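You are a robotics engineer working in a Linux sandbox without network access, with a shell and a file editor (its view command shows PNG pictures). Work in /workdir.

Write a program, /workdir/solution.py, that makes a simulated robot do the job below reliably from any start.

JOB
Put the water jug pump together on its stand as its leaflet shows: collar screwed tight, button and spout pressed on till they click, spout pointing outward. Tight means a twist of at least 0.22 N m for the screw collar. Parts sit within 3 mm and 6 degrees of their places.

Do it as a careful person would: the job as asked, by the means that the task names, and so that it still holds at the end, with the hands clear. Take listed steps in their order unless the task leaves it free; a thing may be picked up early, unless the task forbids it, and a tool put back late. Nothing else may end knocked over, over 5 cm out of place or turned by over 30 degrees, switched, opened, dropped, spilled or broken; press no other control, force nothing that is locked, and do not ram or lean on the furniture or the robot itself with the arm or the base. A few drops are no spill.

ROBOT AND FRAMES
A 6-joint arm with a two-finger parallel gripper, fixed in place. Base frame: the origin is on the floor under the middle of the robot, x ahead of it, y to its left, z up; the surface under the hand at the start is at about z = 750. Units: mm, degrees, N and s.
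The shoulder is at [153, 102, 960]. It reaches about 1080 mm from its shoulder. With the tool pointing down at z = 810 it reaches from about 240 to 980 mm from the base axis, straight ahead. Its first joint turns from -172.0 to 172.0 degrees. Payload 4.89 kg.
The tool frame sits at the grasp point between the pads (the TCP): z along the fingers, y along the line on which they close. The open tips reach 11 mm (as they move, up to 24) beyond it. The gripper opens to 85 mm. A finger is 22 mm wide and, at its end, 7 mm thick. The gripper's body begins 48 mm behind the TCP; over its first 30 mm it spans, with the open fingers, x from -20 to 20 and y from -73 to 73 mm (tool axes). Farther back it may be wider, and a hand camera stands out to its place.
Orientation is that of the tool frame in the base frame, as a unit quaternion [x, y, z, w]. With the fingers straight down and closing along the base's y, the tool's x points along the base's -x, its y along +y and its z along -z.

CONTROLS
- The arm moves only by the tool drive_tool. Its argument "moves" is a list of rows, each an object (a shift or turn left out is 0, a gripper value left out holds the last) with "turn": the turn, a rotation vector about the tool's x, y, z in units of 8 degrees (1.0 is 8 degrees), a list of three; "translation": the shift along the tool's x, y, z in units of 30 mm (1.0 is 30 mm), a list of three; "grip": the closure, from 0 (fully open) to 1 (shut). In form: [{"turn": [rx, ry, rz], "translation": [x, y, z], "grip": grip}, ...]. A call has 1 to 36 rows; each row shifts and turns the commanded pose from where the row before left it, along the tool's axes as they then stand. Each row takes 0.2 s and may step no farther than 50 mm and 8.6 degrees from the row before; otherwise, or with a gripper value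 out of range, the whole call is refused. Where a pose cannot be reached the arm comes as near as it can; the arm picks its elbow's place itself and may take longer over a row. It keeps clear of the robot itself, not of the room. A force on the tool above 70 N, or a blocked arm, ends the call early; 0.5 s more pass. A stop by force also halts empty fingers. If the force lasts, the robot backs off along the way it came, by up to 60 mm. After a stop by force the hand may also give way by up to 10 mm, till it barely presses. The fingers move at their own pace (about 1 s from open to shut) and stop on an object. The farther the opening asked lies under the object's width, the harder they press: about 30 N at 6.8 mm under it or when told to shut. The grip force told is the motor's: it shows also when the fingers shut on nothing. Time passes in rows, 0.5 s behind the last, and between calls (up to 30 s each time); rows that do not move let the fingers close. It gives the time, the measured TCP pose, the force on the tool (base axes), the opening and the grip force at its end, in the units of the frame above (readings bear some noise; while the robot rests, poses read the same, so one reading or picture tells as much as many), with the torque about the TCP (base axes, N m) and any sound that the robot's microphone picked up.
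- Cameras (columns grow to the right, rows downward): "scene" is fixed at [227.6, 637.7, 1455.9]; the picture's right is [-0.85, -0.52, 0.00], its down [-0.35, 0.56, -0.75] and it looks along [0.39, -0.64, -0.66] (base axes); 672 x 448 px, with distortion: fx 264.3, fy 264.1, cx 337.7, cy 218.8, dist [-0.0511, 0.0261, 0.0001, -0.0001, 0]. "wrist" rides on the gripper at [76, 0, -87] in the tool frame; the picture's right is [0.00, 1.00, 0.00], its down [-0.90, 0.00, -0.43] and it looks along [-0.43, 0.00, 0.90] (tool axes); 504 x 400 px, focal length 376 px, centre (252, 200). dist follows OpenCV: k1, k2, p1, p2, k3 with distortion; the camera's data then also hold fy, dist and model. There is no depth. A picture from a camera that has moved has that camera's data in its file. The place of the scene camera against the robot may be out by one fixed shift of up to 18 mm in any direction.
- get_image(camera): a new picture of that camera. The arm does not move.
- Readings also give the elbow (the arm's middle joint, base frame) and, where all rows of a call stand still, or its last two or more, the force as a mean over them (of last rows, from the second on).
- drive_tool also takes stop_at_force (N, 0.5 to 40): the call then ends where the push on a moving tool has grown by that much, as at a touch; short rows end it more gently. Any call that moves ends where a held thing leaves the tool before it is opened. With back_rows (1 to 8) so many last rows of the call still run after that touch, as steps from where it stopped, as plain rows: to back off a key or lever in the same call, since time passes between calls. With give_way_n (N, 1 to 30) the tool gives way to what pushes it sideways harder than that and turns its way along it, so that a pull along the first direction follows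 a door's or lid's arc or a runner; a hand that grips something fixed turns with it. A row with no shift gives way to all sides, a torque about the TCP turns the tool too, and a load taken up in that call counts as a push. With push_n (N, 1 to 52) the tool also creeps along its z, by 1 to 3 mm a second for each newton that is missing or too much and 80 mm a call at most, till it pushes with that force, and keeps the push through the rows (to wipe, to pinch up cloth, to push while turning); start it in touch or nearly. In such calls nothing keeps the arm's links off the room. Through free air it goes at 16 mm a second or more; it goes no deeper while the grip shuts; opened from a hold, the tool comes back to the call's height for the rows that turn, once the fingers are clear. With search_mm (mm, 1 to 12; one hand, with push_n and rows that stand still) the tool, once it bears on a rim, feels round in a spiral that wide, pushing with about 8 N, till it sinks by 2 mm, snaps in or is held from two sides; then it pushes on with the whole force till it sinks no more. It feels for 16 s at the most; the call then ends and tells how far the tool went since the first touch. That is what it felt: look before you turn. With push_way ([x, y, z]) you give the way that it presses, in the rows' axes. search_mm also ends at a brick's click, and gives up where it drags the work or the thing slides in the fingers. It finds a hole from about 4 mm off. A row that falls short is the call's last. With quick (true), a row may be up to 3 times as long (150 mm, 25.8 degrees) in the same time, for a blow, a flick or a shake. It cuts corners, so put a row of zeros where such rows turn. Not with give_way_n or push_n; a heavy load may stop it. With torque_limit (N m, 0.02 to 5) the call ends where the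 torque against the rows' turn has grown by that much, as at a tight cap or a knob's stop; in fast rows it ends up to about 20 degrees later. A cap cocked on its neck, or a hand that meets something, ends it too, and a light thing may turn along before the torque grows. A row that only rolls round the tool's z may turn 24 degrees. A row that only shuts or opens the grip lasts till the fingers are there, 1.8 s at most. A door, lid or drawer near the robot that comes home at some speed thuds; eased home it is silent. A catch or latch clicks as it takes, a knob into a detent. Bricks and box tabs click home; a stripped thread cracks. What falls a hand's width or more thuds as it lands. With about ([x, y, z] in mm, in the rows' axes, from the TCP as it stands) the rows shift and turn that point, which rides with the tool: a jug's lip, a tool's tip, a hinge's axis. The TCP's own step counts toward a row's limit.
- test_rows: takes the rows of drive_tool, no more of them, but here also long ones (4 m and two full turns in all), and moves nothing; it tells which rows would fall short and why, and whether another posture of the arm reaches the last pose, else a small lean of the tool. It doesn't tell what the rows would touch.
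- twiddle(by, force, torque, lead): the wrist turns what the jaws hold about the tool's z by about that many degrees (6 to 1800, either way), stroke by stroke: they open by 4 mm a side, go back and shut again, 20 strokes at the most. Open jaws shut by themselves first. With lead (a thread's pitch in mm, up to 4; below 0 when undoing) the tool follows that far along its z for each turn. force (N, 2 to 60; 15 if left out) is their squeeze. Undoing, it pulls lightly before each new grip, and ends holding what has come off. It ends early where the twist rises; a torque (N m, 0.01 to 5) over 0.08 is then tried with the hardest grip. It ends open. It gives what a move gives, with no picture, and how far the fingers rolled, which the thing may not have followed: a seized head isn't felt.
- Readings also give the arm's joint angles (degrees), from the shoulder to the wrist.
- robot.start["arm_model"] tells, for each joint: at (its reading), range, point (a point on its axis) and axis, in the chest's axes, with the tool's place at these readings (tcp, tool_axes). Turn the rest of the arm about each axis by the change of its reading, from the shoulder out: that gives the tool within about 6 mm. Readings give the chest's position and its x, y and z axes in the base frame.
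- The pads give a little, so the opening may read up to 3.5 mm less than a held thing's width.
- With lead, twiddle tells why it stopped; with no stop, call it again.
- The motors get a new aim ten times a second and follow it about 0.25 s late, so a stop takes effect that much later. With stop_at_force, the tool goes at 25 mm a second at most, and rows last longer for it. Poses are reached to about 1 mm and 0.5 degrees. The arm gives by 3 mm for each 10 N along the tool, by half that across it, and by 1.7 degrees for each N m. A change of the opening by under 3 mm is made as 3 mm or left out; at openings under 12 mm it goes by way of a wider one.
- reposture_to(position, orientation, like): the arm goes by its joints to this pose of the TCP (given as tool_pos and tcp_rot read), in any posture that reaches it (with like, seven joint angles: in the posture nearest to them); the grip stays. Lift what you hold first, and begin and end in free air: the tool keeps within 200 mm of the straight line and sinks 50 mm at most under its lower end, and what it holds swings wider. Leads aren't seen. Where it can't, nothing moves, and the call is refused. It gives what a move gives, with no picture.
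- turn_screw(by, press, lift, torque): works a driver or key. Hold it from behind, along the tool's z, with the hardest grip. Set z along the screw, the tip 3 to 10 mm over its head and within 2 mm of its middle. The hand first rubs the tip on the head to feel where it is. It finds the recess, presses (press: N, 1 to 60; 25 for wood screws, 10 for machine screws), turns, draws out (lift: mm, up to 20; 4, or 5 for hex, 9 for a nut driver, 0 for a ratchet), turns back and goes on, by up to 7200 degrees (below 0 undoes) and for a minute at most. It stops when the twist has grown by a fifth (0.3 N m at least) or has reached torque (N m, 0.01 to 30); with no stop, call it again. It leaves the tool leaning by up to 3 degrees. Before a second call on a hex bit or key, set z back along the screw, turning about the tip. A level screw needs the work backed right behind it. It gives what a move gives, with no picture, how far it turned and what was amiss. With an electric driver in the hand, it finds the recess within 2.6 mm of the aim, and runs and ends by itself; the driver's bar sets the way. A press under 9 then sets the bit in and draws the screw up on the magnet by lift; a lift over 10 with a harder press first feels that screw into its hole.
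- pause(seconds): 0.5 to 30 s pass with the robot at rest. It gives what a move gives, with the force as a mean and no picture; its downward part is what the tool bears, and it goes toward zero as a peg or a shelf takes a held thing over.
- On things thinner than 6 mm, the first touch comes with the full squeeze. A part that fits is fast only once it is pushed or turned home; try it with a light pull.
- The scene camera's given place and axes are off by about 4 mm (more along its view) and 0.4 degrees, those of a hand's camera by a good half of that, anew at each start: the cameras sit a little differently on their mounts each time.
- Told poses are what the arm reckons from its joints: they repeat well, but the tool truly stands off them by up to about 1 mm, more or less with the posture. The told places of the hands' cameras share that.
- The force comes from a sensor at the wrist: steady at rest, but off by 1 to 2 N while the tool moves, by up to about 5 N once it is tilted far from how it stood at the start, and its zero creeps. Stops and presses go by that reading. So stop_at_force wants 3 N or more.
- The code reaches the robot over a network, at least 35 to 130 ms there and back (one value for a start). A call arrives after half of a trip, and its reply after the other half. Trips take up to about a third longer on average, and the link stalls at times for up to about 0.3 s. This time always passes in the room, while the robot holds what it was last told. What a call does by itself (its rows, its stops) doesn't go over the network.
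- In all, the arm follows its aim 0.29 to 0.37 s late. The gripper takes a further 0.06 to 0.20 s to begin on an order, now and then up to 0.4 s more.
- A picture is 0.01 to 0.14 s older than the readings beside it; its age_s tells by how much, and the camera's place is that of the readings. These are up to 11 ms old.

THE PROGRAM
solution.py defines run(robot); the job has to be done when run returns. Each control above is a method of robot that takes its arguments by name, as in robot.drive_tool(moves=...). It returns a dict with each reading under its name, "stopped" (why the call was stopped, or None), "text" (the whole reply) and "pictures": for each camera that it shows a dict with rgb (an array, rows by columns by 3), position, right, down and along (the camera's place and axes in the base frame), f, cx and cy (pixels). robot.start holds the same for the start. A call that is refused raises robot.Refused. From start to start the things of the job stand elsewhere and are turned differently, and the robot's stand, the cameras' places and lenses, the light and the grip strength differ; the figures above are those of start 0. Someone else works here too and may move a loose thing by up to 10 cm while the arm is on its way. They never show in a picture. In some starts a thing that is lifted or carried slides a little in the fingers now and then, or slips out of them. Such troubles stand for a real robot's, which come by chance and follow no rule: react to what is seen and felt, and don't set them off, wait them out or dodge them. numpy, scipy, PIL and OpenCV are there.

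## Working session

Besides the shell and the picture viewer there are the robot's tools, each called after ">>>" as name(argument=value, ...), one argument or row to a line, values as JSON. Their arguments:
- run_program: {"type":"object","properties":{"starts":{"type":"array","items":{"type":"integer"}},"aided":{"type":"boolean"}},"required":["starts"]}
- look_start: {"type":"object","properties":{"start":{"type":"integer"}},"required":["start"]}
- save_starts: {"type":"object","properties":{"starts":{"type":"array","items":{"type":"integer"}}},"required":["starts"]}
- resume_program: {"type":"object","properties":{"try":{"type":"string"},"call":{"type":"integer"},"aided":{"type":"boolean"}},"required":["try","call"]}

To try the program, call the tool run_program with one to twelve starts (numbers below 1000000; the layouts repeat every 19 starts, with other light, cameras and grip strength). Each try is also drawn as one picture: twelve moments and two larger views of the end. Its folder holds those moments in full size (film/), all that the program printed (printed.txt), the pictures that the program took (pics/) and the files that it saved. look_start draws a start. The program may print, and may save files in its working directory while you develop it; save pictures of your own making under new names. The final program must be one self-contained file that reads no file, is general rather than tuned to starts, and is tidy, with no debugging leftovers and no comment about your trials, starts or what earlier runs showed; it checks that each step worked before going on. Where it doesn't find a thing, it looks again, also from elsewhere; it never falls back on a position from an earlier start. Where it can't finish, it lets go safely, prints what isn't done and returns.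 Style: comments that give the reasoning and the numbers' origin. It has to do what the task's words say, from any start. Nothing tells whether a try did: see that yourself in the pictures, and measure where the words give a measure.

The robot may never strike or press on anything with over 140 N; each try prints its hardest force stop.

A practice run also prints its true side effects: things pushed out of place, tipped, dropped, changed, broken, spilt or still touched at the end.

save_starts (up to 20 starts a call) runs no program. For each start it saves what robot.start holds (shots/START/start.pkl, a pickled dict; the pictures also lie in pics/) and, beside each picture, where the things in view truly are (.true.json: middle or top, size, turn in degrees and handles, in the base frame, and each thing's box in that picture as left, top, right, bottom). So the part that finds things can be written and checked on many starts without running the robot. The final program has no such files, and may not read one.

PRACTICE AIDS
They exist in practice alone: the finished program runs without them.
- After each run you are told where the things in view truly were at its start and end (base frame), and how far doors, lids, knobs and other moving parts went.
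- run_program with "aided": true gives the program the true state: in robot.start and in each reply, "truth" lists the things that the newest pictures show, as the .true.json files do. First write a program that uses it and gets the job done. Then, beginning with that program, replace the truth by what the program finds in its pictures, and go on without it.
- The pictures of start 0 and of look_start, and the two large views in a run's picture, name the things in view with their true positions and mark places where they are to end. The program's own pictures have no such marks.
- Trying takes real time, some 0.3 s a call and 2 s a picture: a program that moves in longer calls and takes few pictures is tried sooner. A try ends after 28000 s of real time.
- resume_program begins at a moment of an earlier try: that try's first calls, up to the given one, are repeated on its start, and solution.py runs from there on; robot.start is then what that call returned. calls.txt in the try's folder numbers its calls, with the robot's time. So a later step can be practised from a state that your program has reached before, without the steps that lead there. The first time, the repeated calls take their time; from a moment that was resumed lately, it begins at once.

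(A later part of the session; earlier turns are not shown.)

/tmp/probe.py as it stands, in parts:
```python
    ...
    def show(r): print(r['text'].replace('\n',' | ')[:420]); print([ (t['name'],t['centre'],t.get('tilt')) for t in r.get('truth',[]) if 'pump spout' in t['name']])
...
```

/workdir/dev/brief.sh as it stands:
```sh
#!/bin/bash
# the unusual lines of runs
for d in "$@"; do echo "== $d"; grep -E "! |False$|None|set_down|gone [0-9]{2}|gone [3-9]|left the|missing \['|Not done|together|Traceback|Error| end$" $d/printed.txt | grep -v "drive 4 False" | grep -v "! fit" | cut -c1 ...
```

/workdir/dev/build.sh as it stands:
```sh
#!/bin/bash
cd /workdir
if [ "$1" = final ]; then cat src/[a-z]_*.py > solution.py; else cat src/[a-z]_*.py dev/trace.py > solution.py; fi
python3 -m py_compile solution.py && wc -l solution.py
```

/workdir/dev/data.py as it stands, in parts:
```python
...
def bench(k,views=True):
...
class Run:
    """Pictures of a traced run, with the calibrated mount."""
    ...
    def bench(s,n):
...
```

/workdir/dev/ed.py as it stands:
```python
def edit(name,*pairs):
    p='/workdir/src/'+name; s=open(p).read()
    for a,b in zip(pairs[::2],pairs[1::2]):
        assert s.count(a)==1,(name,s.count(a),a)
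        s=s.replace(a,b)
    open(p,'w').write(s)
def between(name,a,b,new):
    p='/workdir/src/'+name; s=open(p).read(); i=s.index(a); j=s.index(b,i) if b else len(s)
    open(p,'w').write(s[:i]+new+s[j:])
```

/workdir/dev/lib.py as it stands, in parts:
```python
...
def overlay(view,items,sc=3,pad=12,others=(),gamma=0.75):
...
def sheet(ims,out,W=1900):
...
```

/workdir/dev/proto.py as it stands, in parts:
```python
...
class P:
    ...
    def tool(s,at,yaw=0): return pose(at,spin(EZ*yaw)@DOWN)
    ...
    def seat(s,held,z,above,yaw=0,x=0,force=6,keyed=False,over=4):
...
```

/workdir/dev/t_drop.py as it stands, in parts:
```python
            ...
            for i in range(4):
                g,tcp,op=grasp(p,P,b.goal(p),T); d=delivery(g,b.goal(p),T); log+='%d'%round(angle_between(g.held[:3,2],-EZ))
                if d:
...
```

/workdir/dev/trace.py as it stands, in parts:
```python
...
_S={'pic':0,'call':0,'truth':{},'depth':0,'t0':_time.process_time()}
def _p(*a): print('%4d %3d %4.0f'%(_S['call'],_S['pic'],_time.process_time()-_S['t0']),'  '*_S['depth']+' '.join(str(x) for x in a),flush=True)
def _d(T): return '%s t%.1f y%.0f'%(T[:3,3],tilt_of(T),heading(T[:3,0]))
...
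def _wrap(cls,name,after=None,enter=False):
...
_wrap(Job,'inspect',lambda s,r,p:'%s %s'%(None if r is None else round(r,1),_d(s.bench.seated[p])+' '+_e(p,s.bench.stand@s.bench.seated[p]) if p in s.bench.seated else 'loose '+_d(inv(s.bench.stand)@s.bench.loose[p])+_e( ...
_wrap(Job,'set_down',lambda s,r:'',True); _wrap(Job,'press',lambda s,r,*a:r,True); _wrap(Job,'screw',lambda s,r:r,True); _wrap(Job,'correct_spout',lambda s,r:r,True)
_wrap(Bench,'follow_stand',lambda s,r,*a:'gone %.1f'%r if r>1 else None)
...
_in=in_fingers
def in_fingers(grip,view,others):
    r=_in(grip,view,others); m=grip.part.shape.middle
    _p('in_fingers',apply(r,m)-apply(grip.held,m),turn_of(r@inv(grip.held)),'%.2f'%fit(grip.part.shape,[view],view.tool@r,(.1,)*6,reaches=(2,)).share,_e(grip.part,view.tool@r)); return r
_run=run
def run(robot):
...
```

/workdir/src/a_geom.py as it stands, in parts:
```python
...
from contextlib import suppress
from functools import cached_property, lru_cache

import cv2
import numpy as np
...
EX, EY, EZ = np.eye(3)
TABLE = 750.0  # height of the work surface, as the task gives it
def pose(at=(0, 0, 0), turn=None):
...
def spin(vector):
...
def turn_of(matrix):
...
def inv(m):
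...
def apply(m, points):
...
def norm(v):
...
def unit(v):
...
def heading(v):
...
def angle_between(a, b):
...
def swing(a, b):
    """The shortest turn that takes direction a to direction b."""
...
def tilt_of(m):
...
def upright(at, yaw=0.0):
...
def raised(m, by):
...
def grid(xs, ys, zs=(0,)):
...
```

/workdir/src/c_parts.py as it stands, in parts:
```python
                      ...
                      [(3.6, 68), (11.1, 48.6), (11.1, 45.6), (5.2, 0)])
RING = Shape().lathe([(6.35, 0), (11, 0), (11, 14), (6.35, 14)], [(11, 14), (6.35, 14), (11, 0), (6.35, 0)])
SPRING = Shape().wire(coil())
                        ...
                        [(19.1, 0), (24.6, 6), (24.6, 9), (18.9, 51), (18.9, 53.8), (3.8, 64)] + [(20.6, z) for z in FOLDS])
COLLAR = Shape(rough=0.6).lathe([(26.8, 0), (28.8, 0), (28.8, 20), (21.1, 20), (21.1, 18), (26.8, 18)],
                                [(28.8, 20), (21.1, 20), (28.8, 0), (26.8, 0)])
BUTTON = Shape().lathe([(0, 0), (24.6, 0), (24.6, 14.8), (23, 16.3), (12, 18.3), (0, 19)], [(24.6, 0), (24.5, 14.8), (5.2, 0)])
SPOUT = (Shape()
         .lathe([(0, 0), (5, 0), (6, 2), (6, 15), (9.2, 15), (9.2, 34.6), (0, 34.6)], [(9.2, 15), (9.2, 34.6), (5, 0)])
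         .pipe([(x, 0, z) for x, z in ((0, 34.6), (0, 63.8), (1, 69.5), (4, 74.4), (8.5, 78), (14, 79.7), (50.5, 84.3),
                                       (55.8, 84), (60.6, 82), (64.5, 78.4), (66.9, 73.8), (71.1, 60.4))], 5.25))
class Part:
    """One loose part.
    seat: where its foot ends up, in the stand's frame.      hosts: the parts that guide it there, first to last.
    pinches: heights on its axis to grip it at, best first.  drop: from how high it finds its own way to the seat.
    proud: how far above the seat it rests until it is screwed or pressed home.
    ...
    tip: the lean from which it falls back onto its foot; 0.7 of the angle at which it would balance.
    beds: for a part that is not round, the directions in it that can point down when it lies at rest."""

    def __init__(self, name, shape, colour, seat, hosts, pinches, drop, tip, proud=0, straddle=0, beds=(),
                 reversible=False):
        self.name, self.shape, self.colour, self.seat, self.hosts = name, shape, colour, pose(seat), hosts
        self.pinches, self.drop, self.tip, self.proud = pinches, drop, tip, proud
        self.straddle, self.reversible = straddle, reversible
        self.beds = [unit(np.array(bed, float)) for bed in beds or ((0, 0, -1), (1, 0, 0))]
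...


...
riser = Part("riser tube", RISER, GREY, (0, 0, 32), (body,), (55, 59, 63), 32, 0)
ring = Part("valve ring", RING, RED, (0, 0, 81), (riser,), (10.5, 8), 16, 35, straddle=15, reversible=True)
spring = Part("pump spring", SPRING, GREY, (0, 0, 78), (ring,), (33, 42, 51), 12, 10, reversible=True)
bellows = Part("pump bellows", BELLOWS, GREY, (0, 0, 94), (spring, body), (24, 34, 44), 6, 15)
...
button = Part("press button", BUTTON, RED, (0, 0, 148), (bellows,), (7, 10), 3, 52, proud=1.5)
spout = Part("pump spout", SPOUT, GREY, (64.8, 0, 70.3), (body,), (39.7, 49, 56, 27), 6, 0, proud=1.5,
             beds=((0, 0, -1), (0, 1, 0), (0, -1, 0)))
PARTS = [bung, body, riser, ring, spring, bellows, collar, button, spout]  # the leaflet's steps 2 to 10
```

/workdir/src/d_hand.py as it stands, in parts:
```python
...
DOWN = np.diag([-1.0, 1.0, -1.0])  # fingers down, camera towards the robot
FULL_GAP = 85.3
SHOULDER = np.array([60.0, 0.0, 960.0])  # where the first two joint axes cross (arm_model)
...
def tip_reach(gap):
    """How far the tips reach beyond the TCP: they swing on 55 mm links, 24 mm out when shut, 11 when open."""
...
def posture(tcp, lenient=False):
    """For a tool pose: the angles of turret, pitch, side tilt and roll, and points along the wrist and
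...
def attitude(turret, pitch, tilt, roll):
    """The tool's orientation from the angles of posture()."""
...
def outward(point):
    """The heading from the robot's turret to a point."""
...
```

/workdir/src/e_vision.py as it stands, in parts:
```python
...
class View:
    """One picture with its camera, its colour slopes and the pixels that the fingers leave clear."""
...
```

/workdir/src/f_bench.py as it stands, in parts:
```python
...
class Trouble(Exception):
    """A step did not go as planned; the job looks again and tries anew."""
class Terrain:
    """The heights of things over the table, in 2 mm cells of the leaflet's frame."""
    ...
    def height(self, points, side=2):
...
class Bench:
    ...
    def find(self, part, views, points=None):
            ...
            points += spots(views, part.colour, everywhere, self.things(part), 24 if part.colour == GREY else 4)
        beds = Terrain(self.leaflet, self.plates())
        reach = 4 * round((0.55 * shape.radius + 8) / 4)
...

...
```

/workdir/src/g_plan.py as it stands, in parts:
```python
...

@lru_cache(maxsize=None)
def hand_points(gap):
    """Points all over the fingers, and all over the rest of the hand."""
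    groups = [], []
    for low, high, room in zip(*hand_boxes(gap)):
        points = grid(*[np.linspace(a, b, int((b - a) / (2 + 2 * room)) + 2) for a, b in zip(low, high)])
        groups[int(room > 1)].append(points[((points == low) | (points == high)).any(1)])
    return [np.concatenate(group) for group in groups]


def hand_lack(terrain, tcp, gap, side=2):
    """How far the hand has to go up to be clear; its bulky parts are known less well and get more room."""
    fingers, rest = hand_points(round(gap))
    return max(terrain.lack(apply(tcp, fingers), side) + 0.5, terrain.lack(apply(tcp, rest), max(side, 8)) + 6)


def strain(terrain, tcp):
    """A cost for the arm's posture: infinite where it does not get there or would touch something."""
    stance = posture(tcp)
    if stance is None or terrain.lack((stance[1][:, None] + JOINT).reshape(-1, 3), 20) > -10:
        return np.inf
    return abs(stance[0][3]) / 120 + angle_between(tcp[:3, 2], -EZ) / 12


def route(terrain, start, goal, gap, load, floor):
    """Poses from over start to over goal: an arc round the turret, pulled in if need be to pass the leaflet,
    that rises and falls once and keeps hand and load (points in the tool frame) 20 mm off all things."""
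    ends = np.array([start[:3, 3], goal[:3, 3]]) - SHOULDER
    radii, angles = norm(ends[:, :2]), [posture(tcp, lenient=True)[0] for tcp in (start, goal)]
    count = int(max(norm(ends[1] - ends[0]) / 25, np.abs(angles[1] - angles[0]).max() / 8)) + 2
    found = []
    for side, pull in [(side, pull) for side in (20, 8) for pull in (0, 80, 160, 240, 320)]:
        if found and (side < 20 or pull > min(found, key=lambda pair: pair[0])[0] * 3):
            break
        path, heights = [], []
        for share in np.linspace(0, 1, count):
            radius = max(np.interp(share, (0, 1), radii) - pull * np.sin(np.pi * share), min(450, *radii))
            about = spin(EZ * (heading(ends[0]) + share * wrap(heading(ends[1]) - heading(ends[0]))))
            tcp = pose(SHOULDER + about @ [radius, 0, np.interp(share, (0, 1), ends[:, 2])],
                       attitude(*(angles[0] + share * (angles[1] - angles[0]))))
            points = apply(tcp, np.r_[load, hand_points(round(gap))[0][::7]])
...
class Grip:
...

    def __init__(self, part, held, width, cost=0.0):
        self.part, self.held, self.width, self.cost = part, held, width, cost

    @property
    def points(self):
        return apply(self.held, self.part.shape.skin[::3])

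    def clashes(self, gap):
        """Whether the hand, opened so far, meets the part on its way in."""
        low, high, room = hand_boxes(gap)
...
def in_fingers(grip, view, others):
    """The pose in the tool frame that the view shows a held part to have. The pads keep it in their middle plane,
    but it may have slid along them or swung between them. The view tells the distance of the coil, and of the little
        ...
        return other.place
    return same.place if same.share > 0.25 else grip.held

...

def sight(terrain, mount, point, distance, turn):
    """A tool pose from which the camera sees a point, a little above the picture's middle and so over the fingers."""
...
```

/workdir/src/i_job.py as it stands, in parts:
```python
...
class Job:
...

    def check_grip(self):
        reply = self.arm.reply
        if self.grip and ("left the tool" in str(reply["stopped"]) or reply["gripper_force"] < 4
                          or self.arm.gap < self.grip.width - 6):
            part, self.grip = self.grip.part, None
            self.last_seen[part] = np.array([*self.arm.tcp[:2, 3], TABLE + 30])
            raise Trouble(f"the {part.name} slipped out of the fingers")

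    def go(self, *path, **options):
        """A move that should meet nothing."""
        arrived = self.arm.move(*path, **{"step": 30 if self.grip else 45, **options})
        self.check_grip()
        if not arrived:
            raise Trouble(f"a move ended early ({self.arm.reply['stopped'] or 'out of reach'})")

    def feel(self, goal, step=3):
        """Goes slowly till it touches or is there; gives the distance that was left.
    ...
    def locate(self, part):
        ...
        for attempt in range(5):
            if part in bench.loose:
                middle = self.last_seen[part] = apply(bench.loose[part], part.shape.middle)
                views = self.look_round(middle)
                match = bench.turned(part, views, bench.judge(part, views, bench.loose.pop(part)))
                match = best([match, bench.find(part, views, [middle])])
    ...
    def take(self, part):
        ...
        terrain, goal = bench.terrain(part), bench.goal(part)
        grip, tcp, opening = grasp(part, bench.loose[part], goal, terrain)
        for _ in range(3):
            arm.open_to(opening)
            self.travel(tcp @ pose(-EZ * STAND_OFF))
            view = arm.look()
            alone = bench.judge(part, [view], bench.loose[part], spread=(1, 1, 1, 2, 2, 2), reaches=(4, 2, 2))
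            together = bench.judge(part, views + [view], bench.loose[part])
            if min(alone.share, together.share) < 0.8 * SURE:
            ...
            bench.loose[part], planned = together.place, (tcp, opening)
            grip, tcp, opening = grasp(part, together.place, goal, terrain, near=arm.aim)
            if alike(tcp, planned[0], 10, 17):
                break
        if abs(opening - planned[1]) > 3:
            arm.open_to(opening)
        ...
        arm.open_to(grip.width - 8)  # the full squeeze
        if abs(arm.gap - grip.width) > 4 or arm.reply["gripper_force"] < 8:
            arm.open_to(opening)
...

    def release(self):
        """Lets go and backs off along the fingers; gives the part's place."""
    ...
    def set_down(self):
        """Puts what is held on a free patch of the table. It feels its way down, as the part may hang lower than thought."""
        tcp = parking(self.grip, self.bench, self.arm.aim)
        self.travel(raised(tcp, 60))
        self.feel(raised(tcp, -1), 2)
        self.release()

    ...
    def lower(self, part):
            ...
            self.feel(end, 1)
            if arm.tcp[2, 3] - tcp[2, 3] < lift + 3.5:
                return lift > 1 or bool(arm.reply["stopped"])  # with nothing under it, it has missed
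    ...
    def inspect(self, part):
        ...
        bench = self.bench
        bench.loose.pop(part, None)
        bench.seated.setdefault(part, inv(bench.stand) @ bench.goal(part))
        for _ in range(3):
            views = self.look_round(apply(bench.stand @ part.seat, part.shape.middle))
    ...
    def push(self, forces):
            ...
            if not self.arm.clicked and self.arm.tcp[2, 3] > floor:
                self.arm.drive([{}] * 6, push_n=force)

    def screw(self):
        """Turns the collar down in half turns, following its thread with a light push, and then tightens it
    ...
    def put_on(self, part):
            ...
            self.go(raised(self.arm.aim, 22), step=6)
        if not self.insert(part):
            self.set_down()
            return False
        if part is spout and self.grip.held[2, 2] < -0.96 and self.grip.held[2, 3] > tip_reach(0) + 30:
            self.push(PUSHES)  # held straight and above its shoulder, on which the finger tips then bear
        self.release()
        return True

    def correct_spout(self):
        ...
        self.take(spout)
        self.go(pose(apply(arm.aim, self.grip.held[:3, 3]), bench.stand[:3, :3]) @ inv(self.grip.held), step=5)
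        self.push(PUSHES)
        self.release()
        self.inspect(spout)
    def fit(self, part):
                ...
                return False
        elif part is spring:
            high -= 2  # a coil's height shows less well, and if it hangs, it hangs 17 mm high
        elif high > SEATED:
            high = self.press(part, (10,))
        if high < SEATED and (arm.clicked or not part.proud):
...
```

```bash
cd /workdir && cat > /tmp/d.py <<'E'
exec(open('/workdir/dev/data.py').read())
b,_,_=bench(1,False)
for q in PARTS[:-1]: b.loose.pop(q,None); b.seated[q]=q.seat
b.loose.pop(spout); T=b.terrain()
for side in (1,-1):
  P=pose((450,90,0),spin(EZ*0)@swing(unit(np.array([.03,side,.09])),-EZ)); P=raised(P,750-apply(P,SPOUT.skin)[:,2].min())
  for g in grips(spout):
    tcp=P@inv(g.held)
    if tcp[2,2]<-0.45 and abs(tcp[2,1])<0.45 and angle_between(g.held[:3,2],-EZ)<80:
        d=delivery(g,b.goal(spout),T)
        print(side,'cost %.1f w %.1f slant %.0f lean %.0f cam %.1f roll %.2f lack %.1f %.1f'%(g.cost,g.width,angle_between(g.held[:3,2],-EZ),angle_between(tcp[:3,2],-EZ),tcp[2,0],tcp[2,1],hand_lack(T,tcp,g.width),hand_lack(T,tcp,g.width+10)),d and (d[0],d[2]))
print([(g.cost,round(g.width),round(angle_between(g.held[:3,2],-EZ))) for g in grips(ring)])
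E
python3 /tmp/d.py 2>&1 | head -50
```

```text
1 cost 5.0 w 12.3 slant 60 lean 37 cam -0.6 roll 0.23 lack 7.0 8.0 None
1 cost 5.0 w 12.3 slant 60 lean 37 cam 0.6 roll -0.23 lack 7.0 8.0 None
1 cost 6.0 w 18.4 slant 45 lean 52 cam -0.7 roll 0.23 lack 31.6 31.6 None
1 cost 6.0 w 18.4 slant 45 lean 50 cam -0.8 roll -0.03 lack 26.9 26.9 None
1 cost 7.0 w 18.4 slant 60 lean 37 cam -0.6 roll 0.23 lack 5.7 6.5 None
1 cost 7.0 w 18.4 slant 60 lean 35 cam -0.6 roll -0.03 lack 2.7 2.5 None
1 cost 7.0 w 18.4 slant 60 lean 39 cam -0.6 roll -0.29 lack 6.4 7.6 None
1 cost 6.0 w 18.4 slant 45 lean 52 cam 0.7 roll -0.23 lack 8.4 9.2 None
1 cost 6.0 w 18.4 slant 45 lean 50 cam 0.8 roll 0.03 lack 5.5 5.4 None
1 cost 7.0 w 18.4 slant 60 lean 37 cam 0.6 roll -0.23 lack 5.7 6.5 None
1 cost 7.0 w 18.4 slant 60 lean 35 cam 0.6 roll 0.03 lack 2.7 2.5 None
1 cost 7.0 w 18.4 slant 60 lean 39 cam 0.6 roll 0.29 lack 6.4 7.6 None
-1 cost 5.0 w 12.3 slant 60 lean 37 cam -0.6 roll -0.23 lack 7.0 8.0 None
-1 cost 5.0 w 12.3 slant 60 lean 37 cam 0.6 roll 0.23 lack 7.0 8.0 None
-1 cost 6.0 w 18.4 slant 45 lean 50 cam -0.8 roll 0.03 lack 26.9 26.9 None
-1 cost 6.0 w 18.4 slant 45 lean 52 cam -0.7 roll -0.23 lack 31.6 31.6 None
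-1 cost 7.0 w 18.4 slant 60 lean 39 cam -0.6 roll 0.29 lack 6.4 7.6 None
-1 cost 7.0 w 18.4 slant 60 lean 35 cam -0.6 roll 0.03 lack 2.7 2.5 None
-1 cost 7.0 w 18.4 slant 60 lean 37 cam -0.6 roll -0.23 lack 5.7 6.5 None
-1 cost 6.0 w 18.4 slant 45 lean 50 cam 0.8 roll -0.03 lack 5.5 5.4 None
-1 cost 6.0 w 18.4 slant 45 lean 52 cam 0.7 roll 0.23 lack 8.4 9.2 None
-1 cost 7.0 w 18.4 slant 60 lean 39 cam 0.6 roll -0.29 lack 6.4 7.6 None
-1 cost 7.0 w 18.4 slant 60 lean 35 cam 0.6 roll -0.03 lack 2.7 2.5 None
-1 cost 7.0 w 18.4 slant 60 lean 37 cam 0.6 roll 0.23 lack 5.7 6.5 None
[(0.0, 22, 0), (0.6666666666666666, 22, 10), (1.3333333333333333, 22, 20), (2.0, 22, 30), (3.0, 22, 45), (4.0, 22, 60), (6.0, 22, 90), (8.0, 22, 120), (9.0, 22, 135), (0.6666666666666666, 22, 10), (1.3333333333333333, 22, 20), (2.0, 22, 30), (3.0, 22, 45), (4.0, 22, 60), (6.0, 22, 90), (8.0, 22, 120), (9.0, 22, 135), (1.0, 22, 0), (1.6666666666666665, 22, 10), (2.333333333333333, 22, 20), (3.0, 22, 30), (4.0, 22, 45), (5.0, 22, 60), (7.0, 22, 90), (9.0, 22, 120), (10.0, 22, 135), (1.6666666666666665, 22, 10), (2.333333333333333, 22, 20), (3.0, 22, 30), (4.0, 22, 45), (5.0, 22, 60), (7.0, 22, 90), (9.0, 22, 120), (10.0, 22, 135)]
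```

```bash
cd /workdir && python3 - <<'E'
import sys; sys.path.insert(0,'/workdir/dev')
from ed import *
between('g_plan.py','@lru_cache(maxsize=None)\ndef grips(part):','def sight(','''@lru_cache(maxsize=None)
def grips(part):
    """All ways to pinch a part across its axis, the fingers slanting to that axis by up to 135 degrees.
    The pinch lies 4 mm inside the pads' ends; with a slant, as far inside one of their corners."""
    slants = [(sign * slant, corner) for slant in (10, 20, 30, 45, 60, 120, 135) for sign in (1, -1) for corner in (7, -7)]
    found = []
    for (rank, point), (slant, corner), yaw in product(enumerate(part.pinches), slants + [(0, 0), (90, 0), (-90, 0)],
                                                       (0,) if part.shape.round else range(0, 360, 15)):
        inside = np.array([corner * np.clip(1.5 * np.sin(np.radians(2 * slant)), -1, 1), 0, -4])
        tips = pose(point, spin(EZ * yaw) @ spin(EY * slant) @ DOWN) @ pose(-inside)
        skin = apply(inv(tips), part.shape.skin)
        under = skin[(np.abs(skin[:, 0]) < 11) & (np.abs(skin[:, 2] + 19) < 19), 1]
        pinched = skin[norm((skin - inside)[:, ::2]) < 5, 1]
        if len(pinched) and np.abs(under).max() < np.ptp(pinched) / 2 + 1:
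            width = 2 * np.abs(under).max()
            grip = Grip(part, pose(EZ * tip_reach(width)) @ inv(tips), width, rank + abs(slant) / 15)
            if not grip.clashes(width + 3) and not grip.clashes(width + 14):
                found.append(grip)
    return found


def delivery(grip, goal, terrain, near=None):
    """The best way to bring a held part to its goal: a cost, the tool's pose with the part there, and how far
    above that it has to be let go so that the fingers can open. None if there is no way.
    The spout may go in pointing sideways if it must, to be turned afterwards."""
    part, found = grip.part, []
    for yaw in range(0, 360, 15) if part.shape.round else range(-90, 91, 30) if part is spout else (0,):
        if near is None or not part.shape.round:
            tcp = goal @ upright((0, 0, 0), yaw) @ inv(grip.held)
        else:  # counted from the part's present turn, so that it need not turn at all
            now = near @ grip.held
            tcp = pose(goal[:3, 3], spin(EZ * yaw) @ swing(now[:3, 2], EZ) @ now[:3, :3]) @ inv(grip.held)
        if tcp[2, 2] < -0.45 and posture(tcp):
            lift = max(0, *(hand_lack(terrain, tcp, grip.width + more) for more in (0, RELEASE)))
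            if lift <= part.drop:
                cost = lift / 4 + 8 * (part is spout and yaw != 0)
                cost += max(strain(terrain, raised(tcp, up)) for up in (0, 120))
                if near is not None and norm((tcp - near)[:2, 3]) < 40:
                    cost += norm(turn_of(inv(near) @ tcp)) / 5
                found.append((cost, tcp, lift))
    return min((way for way in found if way[0] < np.inf), key=lambda way: way[0], default=None)


def rest_for(grip):
    """How to set down a part that can't be delivered as it is held: a cost, the tool's orientation, and the direction
    in the tool frame that then settles downward. Upright if it can stand and the hand, leaning by 50 degrees at most,
    gets it near enough to that; else lying; else as it hangs."""
    part, found = grip.part, [(40, DOWN, EZ)]
    for rank, bed in enumerate(part.beds[:3]):
        down = grip.held[:3, :3] @ bed
        if rank and part.shape.round:  # it lies as well on any side, so take the one that faces away from the hand
            axis = grip.held[:3, 2]
            down = unit(EZ - axis[2] * axis + 1e-3 * grip.held[:3, 0])
        lean = angle_between(down, EZ)
        spare = (part.tip if rank == 0 else 12) if part.tip or rank else -90
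        if lean - spare <= 50:
            eased = spin(unit(np.cross(down, EZ)) * max(0, lean - 45)) @ down
            found.append((14 + 12 * bool(rank) + lean / 30, DOWN @ swing(eased, EZ), down))
    return min(found, key=lambda way: way[0])


def grasp(part, place, goal, terrain, near=None):
    """The best way to take a part from its place: a cost, the grip, the tool's pose and how far to open.
    One from which it can go straight to its goal is preferred to one that needs a second grasp."""
    places = [place] + [flipped(part, place)] * (part.reversible and tilt_of(place) > 60)
    if part.shape.round:  # turned about its axis, starting from where the fingers close level
        middle = apply(place, part.shape.middle)
        levels = [spin(EZ * heading(place[:3, 2])) @ spin(EY * tilt_of(place)) if tilt_of(place) > 5
                  else spin(EZ * outward(middle)) for place in places]
        places = [pose(middle, level @ spin(EZ * yaw)) @ pose(-part.shape.middle)
                  for level in levels for yaw in range(0, 360, 15)]
    options = []
    for grip in grips(part):
        for tcp in (place @ inv(grip.held) for place in places):
            if tcp[2, 2] < -0.55 and abs(tcp[2, 1]) < 0.45:
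                turn = 0 if near is None else norm(turn_of(inv(near) @ tcp)) / 20
                options.append((grip.cost + 6 * abs(tcp[2, 1]) + turn, grip, tcp))
    onward, choice = {}, (np.inf, None, None, None)
    for cost, grip, tcp in sorted(options, key=lambda option: option[0]):
        if cost + onward.get(grip, 0) >= choice[0] or not posture(tcp) or hand_lack(terrain, tcp, grip.width) > 0:
            continue
        # Wide open and with 6 mm to spare all round is best; less is accepted at a cost.
        for rank, (more, side) in enumerate(((20, 6), (14, 4), (10, 2))):
            opening = min(grip.width + more, FULL_GAP)
            if hand_lack(terrain, tcp, opening, side) <= 0:
                cost += 1.5 * rank + max(strain(terrain, raised(tcp @ pose(-EZ * back), up))
                                         for back, up in ((0, 0), (0, 70), (STAND_OFF, 70)))
                if cost < choice[0] and grip not in onward:
                    onward[grip] = (delivery(grip, goal, terrain) or rest_for(grip))[0]
                if cost + onward.get(grip, 0) < choice[0]:
                    choice = cost + onward[grip], grip, tcp, opening
                break
    return choice


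def parking(grip, bench, near):
    """The tool's pose for setting a held part down on a free patch of the table, turned so as to suit the next grasp."""
    part, terrain = grip.part, bench.terrain()
    _, turn, down = rest_for(grip)
    spots = apply(bench.leaflet, grid(range(-420, 421, 20), range(-440, -139, 20)))
    # Free for 100 mm all round is best; and it should be near, and at a middling reach.
    cost = sum(100.0 * (terrain.height(spots, side) > TABLE + 0.1) for side in (40, 40, 40, 40, 70, 100))
    cost += 0.2 * norm((spots - near[:3, 3])[:, :2]) + np.maximum(np.abs(norm((spots - SHOULDER)[:, :2]) - 580) - 120, 0)
    for spot in spots[np.argsort(cost)[:40]]:
        ways = []
        for yaw in range(0, 360, 30):
            tcp = pose((0, 0, 0), spin(EZ * yaw) @ turn)
            tcp[:3, 3] = spot - apply(tcp @ grip.held, part.shape.middle)
            fall = hand_lack(terrain, tcp, grip.width + RELEASE) - terrain.lack(apply(tcp, grip.points))
            if fall < 15:
                tcp = raised(tcp, terrain.lack(apply(tcp, grip.points)) + max(fall, 0))
                cost = max(fall, 0) + max(strain(terrain, raised(tcp, up)) for up in (0, 100))
                if cost < np.inf:
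                    place = pose(spot, swing(tcp[:3, :3] @ down, -EZ) @ (tcp @ grip.held)[:3, :3]) @ pose(-part.shape.middle)
                    place = raised(place, terrain.lack(apply(place, part.shape.skin)))
                    ways.append((cost + min(grasp(part, place, bench.goal(part), terrain)[0], 100), tcp))
        if ways:
            return min(ways, key=lambda way: way[0])[1]
    raise Trouble(f"no place to set the {part.name} down")


''')
edit('a_geom.py','from functools import cached_property, lru_cache\n','from functools import cached_property, lru_cache\nfrom itertools import product\n')
edit('c_parts.py','self.pinches, self.drop, self.tip, self.proud = pinches, drop, tip, proud',
 'self.pinches = [pinch * EZ if np.isscalar(pinch) else pinch for pinch in pinches]\n        self.drop, self.tip, self.proud = drop, tip, proud',
 '(39.7, 49, 56, 27)','(39.7, 49, 56, 27, (32, 0, 82))',
 'pinches: heights on its axis to grip it at, best first.  drop: from how high it finds its own way to the seat.',
 'pinches: heights on its axis, or points, to grip it at, best first.\n    drop: from how high it finds its own way to the seat.',
 'seat: where its foot ends up, in the stand\'s frame.      hosts: the parts that guide it there, first to last.',
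 'seat: where its foot ends up, in the stand\'s frame.\n    hosts: the parts that guide it there, first to last.',
 '[(6.35, 0), (11, 0), (11, 14), (6.35, 14)], [(11, 14), (6.35, 14), (11, 0), (6.35, 0)]','[(6.35, 0), (11.1, 0), (11.1, 14), (6.35, 14)], [(11.1, 14), (6.35, 14), (11.1, 0), (6.35, 0)]',
 '(10.5, 8), 16, 35','(11, 8), 17.5, 35',
 '[(26.8, 0), (28.8, 0), (28.8, 20), (21.1, 20)','[(26.8, 0), (28.95, 0), (28.95, 20), (21.1, 20)','[(28.8, 20), (21.1, 20), (28.8, 0), (26.8, 0)]','[(28.95, 20), (21.1, 20), (28.95, 0), (26.8, 0)]')
E
sed -i 's/g,tcp,op=grasp(p,P,b.goal(p),T); d=/c,g,tcp,op=grasp(p,P,b.goal(p),T)\n                if g is None: raise Trouble("grip")\n                d=/' dev/t_drop.py; sed -i 's/g,tcp,op=grasp/_,g,tcp,op=grasp/' dev/t_plan.py
export OMP_NUM_THREADS=1; (python3 dev/t_drop.py spout,riser,bellows,ring,spring "range(19)" > /tmp/a.txt 2>&1 & python3 dev/t_drop.py collar,button,bung,body "range(0,19,2)" > /tmp/b.txt 2>&1; wait); cat /tmp/a.txt /tmp/b.txt
```

```text
pump spout +y 60ok+0 90>t90>45ok+0 120>t90>45ok+0 90>t90>45ok+0 120>t90>45ok+0 90>t90>45ok+0 90>t90>45ok+0 135>t90>45ok+0 90>t90>45ok+0 90>t90>45ok+0 120>t90>45ok+0 90>t90>45ok+0 90>t90>45ok+0 60ok+0 45ok+0 90>t90>45ok+0 90>t90>45ok+0 FAIL(grip) 60ok+0 16s
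pump spout -y 90>t90>45ok+0 90>t90>45ok-90 120>t90>45ok-90 45ok-90 90>t90>45ok-90 60ok-59 FAIL(grip) 90>t90>90>t90>90>t90>90>t90>LOOP 90>t90>45ok-90 90>t90>45ok-90 90>t90>45ok-90 90>t90>45ok-90 60ok-60 90>t90>45ok-90 60ok-90 60ok-59 60ok-59 90>t90>45ok-90 FAIL(grip) 15s
riser tube lie 45ok 60ok 60ok 60ok 90>t82>60ok 60ok 60ok 90>t82>60ok 60ok 90>t82>60ok 60ok 60ok 60ok 60ok 60ok 90>t82>60ok FAIL(grip) 60ok 45ok 7s
pump bellows lie 90>t96>45ok 60ok 90>t96>45ok 60ok 45ok 45ok 90>t96>45ok 60ok 45ok 120>t96>45ok 45ok 90>t96>45ok 60ok 90>t96>45ok 60ok 60ok 45ok 60ok 24s
valve ring lie 60>t0>0ok 45>t0>0ok 60>t0>0ok 60>t0>0ok 60>t0>0ok FAIL(grip) 60>t0>0ok 45>t0>0ok 45>t0>0ok 120>t90>45>t0>0ok 90>t90>60>t0>0ok 90>t90>45>t0>0ok 60>t0>0ok 45>t0>0ok 60>t0>0ok 60>t0>0ok 45>t0>0ok 60>t0>0ok 45>t0>0ok 89s
pump spring lie 45ok 60ok FAIL(grip) 60ok 60ok 60ok 60ok 45ok 60ok 60ok 60ok 60ok 60ok 60ok 4s
screw collar wheel 90>t0>0ok 45ok 90>t0>0ok 45ok 60ok 45ok 45ok 60ok 60ok 60ok 4s
screw collar top 135>t90>45ok 135>t90>45ok 135>t90>45ok 135>t90>45ok 135>t90>45ok 135>t90>45ok 135>t90>45ok 135>t90>45ok 135>t90>45ok 135>t90>45ok 24s
press button wheel 45ok 90>t0>0ok 60ok 60ok 45ok 45ok 45ok 90>t0>0ok 120>t90>45ok 90>t0>0ok 7s
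press button top 135>t90>45ok 135>t90>45ok 135>t90>45ok 135>t90>45ok 135>t90>45ok 135>t90>45ok 135>t90>45ok 135>t90>45ok FAIL(grip) 135>t90>45ok 22s
neck bung wheel 60ok 90>t0>0ok 90>t0>0ok 120>t115>60>t0>0ok 60ok 90>t0>0ok 90>t0>0ok 90>t0>0ok 120>t115>60ok 90>t0>0ok 19s
neck bung top 135>t115>60ok 135>t115>60ok 135>t115>60ok 135>t115>60>t0>0ok 135>t115>60ok 135>t115>90>t0>0ok 135>t115>60ok 135>t115>60ok 135>t115>60ok 135>t115>90>t0>0ok 27s
pump body s+ 60ok 45ok 90>t90>45ok 60ok 90>t90>45ok 45ok 90>t90>45ok 45ok 45ok 45ok 7s
pump body s- 45ok 60>t0>0ok 45ok 60>t0>0ok 60ok 45>t0>0ok 60>t0>0ok 90>t90>45ok 90>t90>45ok 60ok 8s
pump body top 135>t90>45ok 135>t90>45ok 135>t90>45ok 135>t90>45ok 135>t90>45ok 135>t90>45>t0>0ok 135>t90>45ok 135>t90>45ok 135>t90>45ok 135>t90>45ok 14s
```

```bash
cd /workdir && python3 - <<'E'
import sys; sys.path.insert(0,'/workdir/dev')
from ed import *
between('i_job.py','    def check_grip(self):','    def go(self','''    def check_grip(self):
        """The squeeze may fail for a moment. The part then falls, or is caught again in some other pose."""
        arm, bench, grip = self.arm, self.bench, self.grip
        if grip and ("left the tool" in str(arm.reply["stopped"]) or not arm.squeezes or abs(arm.gap - grip.width) > 4):
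            arm.drive([{}] * 5)
            if arm.squeezes:
                grip.width = arm.gap
                raise Trouble(f"the {grip.part.name} slid in the fingers")
            arm.open_to(grip.width + 3)
            self.grip, goal = None, bench.goal(grip.part)
            self.last_seen[grip.part] = np.array([*arm.tcp[:2, 3], TABLE + 30])
            if norm((arm.tcp @ grip.held - goal)[:2, 3]) < 25:  # it may have fallen into place, so look there first
                bench.seated[grip.part] = inv(bench.stand) @ goal
            raise Trouble(f"the {grip.part.name} slipped out of the fingers")

''')
edit('h_arm.py','''    @property
    def torque(self):''','''    @property
    def squeezes(self):
        return self.reply["gripper_force"] > 6

    @property
    def torque(self):''')
edit('i_job.py',
'''        grip, tcp, opening = grasp(part, bench.loose[part], goal, terrain)
        for _ in range(3):
''','''        _, grip, tcp, opening = grasp(part, bench.loose[part], goal, terrain)
        for _ in range(3):
            if grip is None:
                break
''',
'''            grip, tcp, opening = grasp(part, together.place, goal, terrain, near=arm.aim)
            if alike(tcp, planned[0], 10, 17):
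                break
''','''            _, grip, tcp, opening = grasp(part, together.place, goal, terrain, near=arm.aim)
            if grip and alike(tcp, planned[0], 10, 17):
                break
        if grip is None:
            self.drag(part)
            raise Trouble(f"the {part.name} was hemmed in")
''',
'or arm.reply["gripper_force"] < 8:','or not arm.squeezes:',
'''    def release(self):''','''    def drag(self, part):
        """Draws a part 40 mm towards open table, with the shut finger tips resting on it."""
        arm, terrain = self.arm, self.bench.terrain(part)
        skin = apply(self.bench.loose[part], part.shape.skin)
        top = skin[(skin[:, 2] - 0.3 * norm((skin - skin.mean(0))[:, :2])).argmax()]  # high, and near its middle
        shift = min((spin(EZ * turn) @ [40, 0, 0] for turn in range(0, 360, 15)),
                    key=lambda shift: sum(terrain.height(skin + share * shift, side).mean()
                                          for share, side in ((0.3, 2), (1, 8), (1, 20))))
        for lean, roll in product((0, 20, -20), (0, 45, -45, 90, -90)):
            tcp = pose(top, attitude(outward(top), lean, 0, roll)) @ pose(-EZ * tip_reach(0))
            if max(hand_lack(terrain, pose(share * shift) @ tcp, 0) for share in (0, 1)) < 0 and strain(terrain, tcp) < np.inf:
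                arm.open_to(0)
                self.travel(raised(tcp, 12))
                self.feel(raised(tcp, -3), 1)
                arm.move(pose(shift) @ arm.aim, step=2, push_n=3)
                self.go(raised(arm.aim, 30), step=10)
                return

    def regard(self):
        """Measures how the held part sits in the fingers; gives the view, or None if that does not show."""
        view = self.arm.look()
        held = in_fingers(self.grip, view, self.bench.things())
        self.grip.sag = 40 * (held is None)
        if held is None:
            return None
        self.grip.held = held
        return view

    def release(self):''',
'''        """Puts what is held on a free patch of the table. It feels its way down, as the part may hang lower than thought."""
        tcp = parking(self.grip, self.bench, self.arm.aim)
        self.travel(raised(tcp, 60))
        self.feel(raised(tcp, -1), 2)
''','''        """Puts what is held on a free patch of the table, feeling its way down till the part or the hand is there."""
        tcp = parking(self.grip, self.bench, self.arm.aim)
        self.travel(raised(tcp, 35))
        self.feel(raised(tcp, hand_lack(self.bench.terrain(), tcp, self.grip.width + RELEASE)), 1.5)
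''',
'''        view = arm.look()
        self.grip.held = in_fingers(self.grip, view, bench.things())
        if self.find_stand(''','''        view = self.regard()
        if view is None:
            return None
        if self.find_stand(''',
'< lift + 3.5:','< lift + 3.5 + part.doubt:',
'''        bench.loose.pop(part, None)
        bench.seated.setdefault(part, inv(bench.stand) @ bench.goal(part))
''','''        if part in bench.loose:
            turn = heading((inv(bench.stand) @ bench.loose.pop(part))[:3, 0])
            bench.seated[part] = inv(bench.stand) @ bench.goal(part) @ upright((0, 0, 0), turn)
''',
'''                self.arm.drive([{}] * 6, push_n=force)
''','''                self.arm.drive([{}] * 6, push_n=force)
        self.arm.drive([{}] * 6, push_n=1)  # lets the arm spring back
''',
'''        if not self.insert(part):
            self.set_down()
            return False
        if part is spout and self.grip.held[2, 2] < -0.96 and self.grip.held[2, 3] > tip_reach(0) + 30:
            self.push(PUSHES)  # held straight and above its shoulder, on which the finger tips then bear
        self.release()
        return True
''','''        if not (self.regard() and self.insert(part)):
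            self.set_down()
            return False
        if part is spout:
            self.push_spout()
        self.release()
        return True

    def push_spout(self):
        """Pushes the spout home if it points outward and is held straight above its shoulder, on which the tips bear."""
        held = self.grip.held
        outward_to = heading((inv(self.bench.stand) @ self.arm.tcp @ held)[:3, 0])
        if abs(outward_to) < 4 and held[2, 2] < -0.96 and norm(held[:2, 3]) < 12 and held[2, 3] > tip_reach(0) + 30:
            self.push(PUSHES)
''',
'''        self.go(pose(apply(arm.aim, self.grip.held[:3, 3]), bench.stand[:3, :3]) @ inv(self.grip.held), step=5)
        self.push(PUSHES)
''','''        place = arm.aim @ self.grip.held
        self.go(*[between(place, pose(place[:3, 3], bench.stand[:3, :3]), k / 12) @ inv(self.grip.held) for k in range(1, 13)])
        self.push_spout()
''',
'''        elif part is spring:
            high -= 2  # a coil's height shows less well, and if it hangs, it hangs 17 mm high
        elif high > SEATED:
''','''        elif part is spring:
            high -= part.doubt
        elif high > SEATED:
''')
edit('c_parts.py','''proud=0, straddle=0, beds=(),
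                 reversible=False):''','''proud=0, straddle=0, beds=(),
                 reversible=False, doubt=0):''','self.straddle, self.reversible = straddle, reversible','self.straddle, self.reversible, self.doubt = straddle, reversible, doubt',
'''when it lies at rest."""''','''when it lies at rest.
    doubt: how far its height may be misjudged; a coil looks much the same half a pitch higher and half a turn round."""''',
'12, 10, reversible=True)','12, 10, reversible=True, doubt=4.5)')
edit('g_plan.py','''        self.part, self.held, self.width, self.cost = part, held, width, cost
''','''        self.part, self.held, self.width, self.cost = part, held, width, cost
        self.sag = 0  # how much farther out it may hang
''','''        return apply(self.held, self.part.shape.skin[::3])
''','''        points = apply(self.held, self.part.shape.skin[::3])
        return np.r_[points, points + self.sag * EZ] if self.sag else points
''','    return same.place if same.share > 0.25 else grip.held','    return same.place if same.share > 0.28 else None',
'''"""The pose in the tool frame that the view shows a held part to have. The pads''','''"""The pose in the tool frame that the view shows a held part to have, if any. The pads''')
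edit('f_bench.py','beds = Terrain(self.leaflet, self.plates())','beds = Terrain(self.leaflet, self.plates() + self.pump())')
s=open('/workdir/dev/trace.py').read()
s=s.replace("    r=_in(grip,view,others); m=grip.part.shape.middle\n","    r=_in(grip,view,others); m=grip.part.shape.middle\n    if r is None: _p('in_fingers None'); return r\n")
s=s.replace("_wrap(Job,'set_down',","_wrap(Job,'drag',lambda s,r,p:'',True); _wrap(Job,'set_down',")
s=s.replace("def _p(*a): print(","_F=open('trace.txt','w')\ndef _p(*a): print(").replace("for x in a),flush=True)","for x in a),file=_F,flush=True)")
open('/workdir/dev/trace.py','w').write(s)
E
sed -i 's#\$d/printed.txt#$d/trace.txt $d/printed.txt#; s/grep -E/grep -hE/; s/grep -v "! fit"/grep -vE "! (fit|insert|line_up)|Trying"/' dev/brief.sh; sed -i 's/grep -vE "! (fit|insert|line_up)|Trying"/grep -vE "! (take|locate|insert|line_up|set_down|inspect)|Trying|> "/' dev/brief.sh; cat dev/brief.sh
cat > /tmp/d.py <<'E'
exec(open('/workdir/dev/data.py').read())
R=Run('030_start58'); e=R.log['pics'][99]; b=R.bench(99)
import glob
f=sorted(glob.glob('/workdir/runs/031_start58/pics/*wrist.png'))[-1][:-4]; p=json.load(open(f+'.json')); p['rgb']=cv2.imread(f+'.png')[:,:,::-1].copy()
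v=View(p,10.4,R.told,R.mount); del b.loose[spout]
held=Run('030_start57').log['pics'][93]['held'][1]
g=Grip(spout,held,10.4); r=in_fingers(g,v,b.things()); print(r if r is None else (tilt_of(v.tool@r),apply(v.tool@r,SPOUT.middle)))
ims=[cv2.resize(v.rgb[::-1,::-1,::-1],None,fx=1.5,fy=1.5)]
if r is not None: ims.append(overlay(v,[(SPOUT,v.tool@r)]))
sheet(ims,'/workdir/pics/a.png')
E
python3 /tmp/d.py
```

```text
#!/bin/bash
# the unusual lines of runs
for d in "$@"; do echo "== $d"; grep -hE "! |False$|None|set_down|gone [0-9]{2}|gone [3-9]|left the|missing \['|Not done|together|Traceback|Error| end$" $d/trace.txt $d/printed.txt | grep -v "drive 4 False" | grep -vE "! (take|locate|insert|line_up|set_down|inspect)|Trying|> " | cut -c1-170 | head -${N:-14}; done
None
```

View /workdir/pics/a.png

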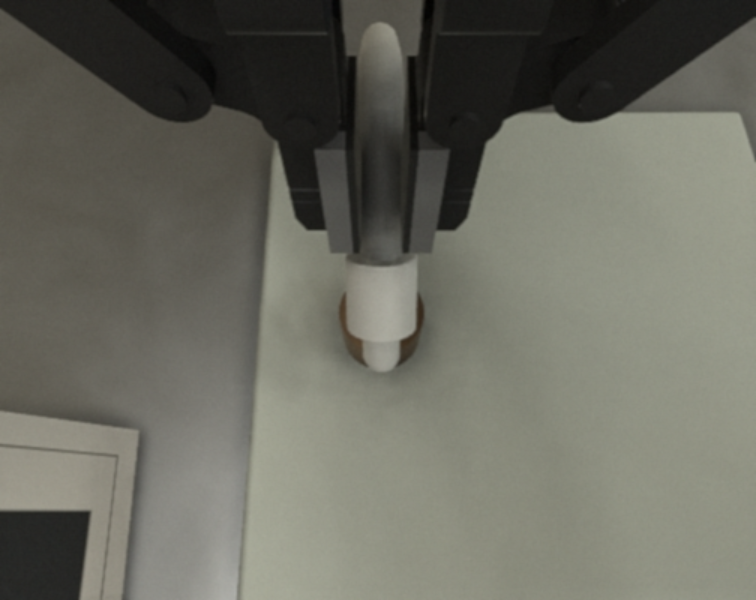

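```bash
cd /workdir && dev/build.sh
```

```text
1768 solution.py
```

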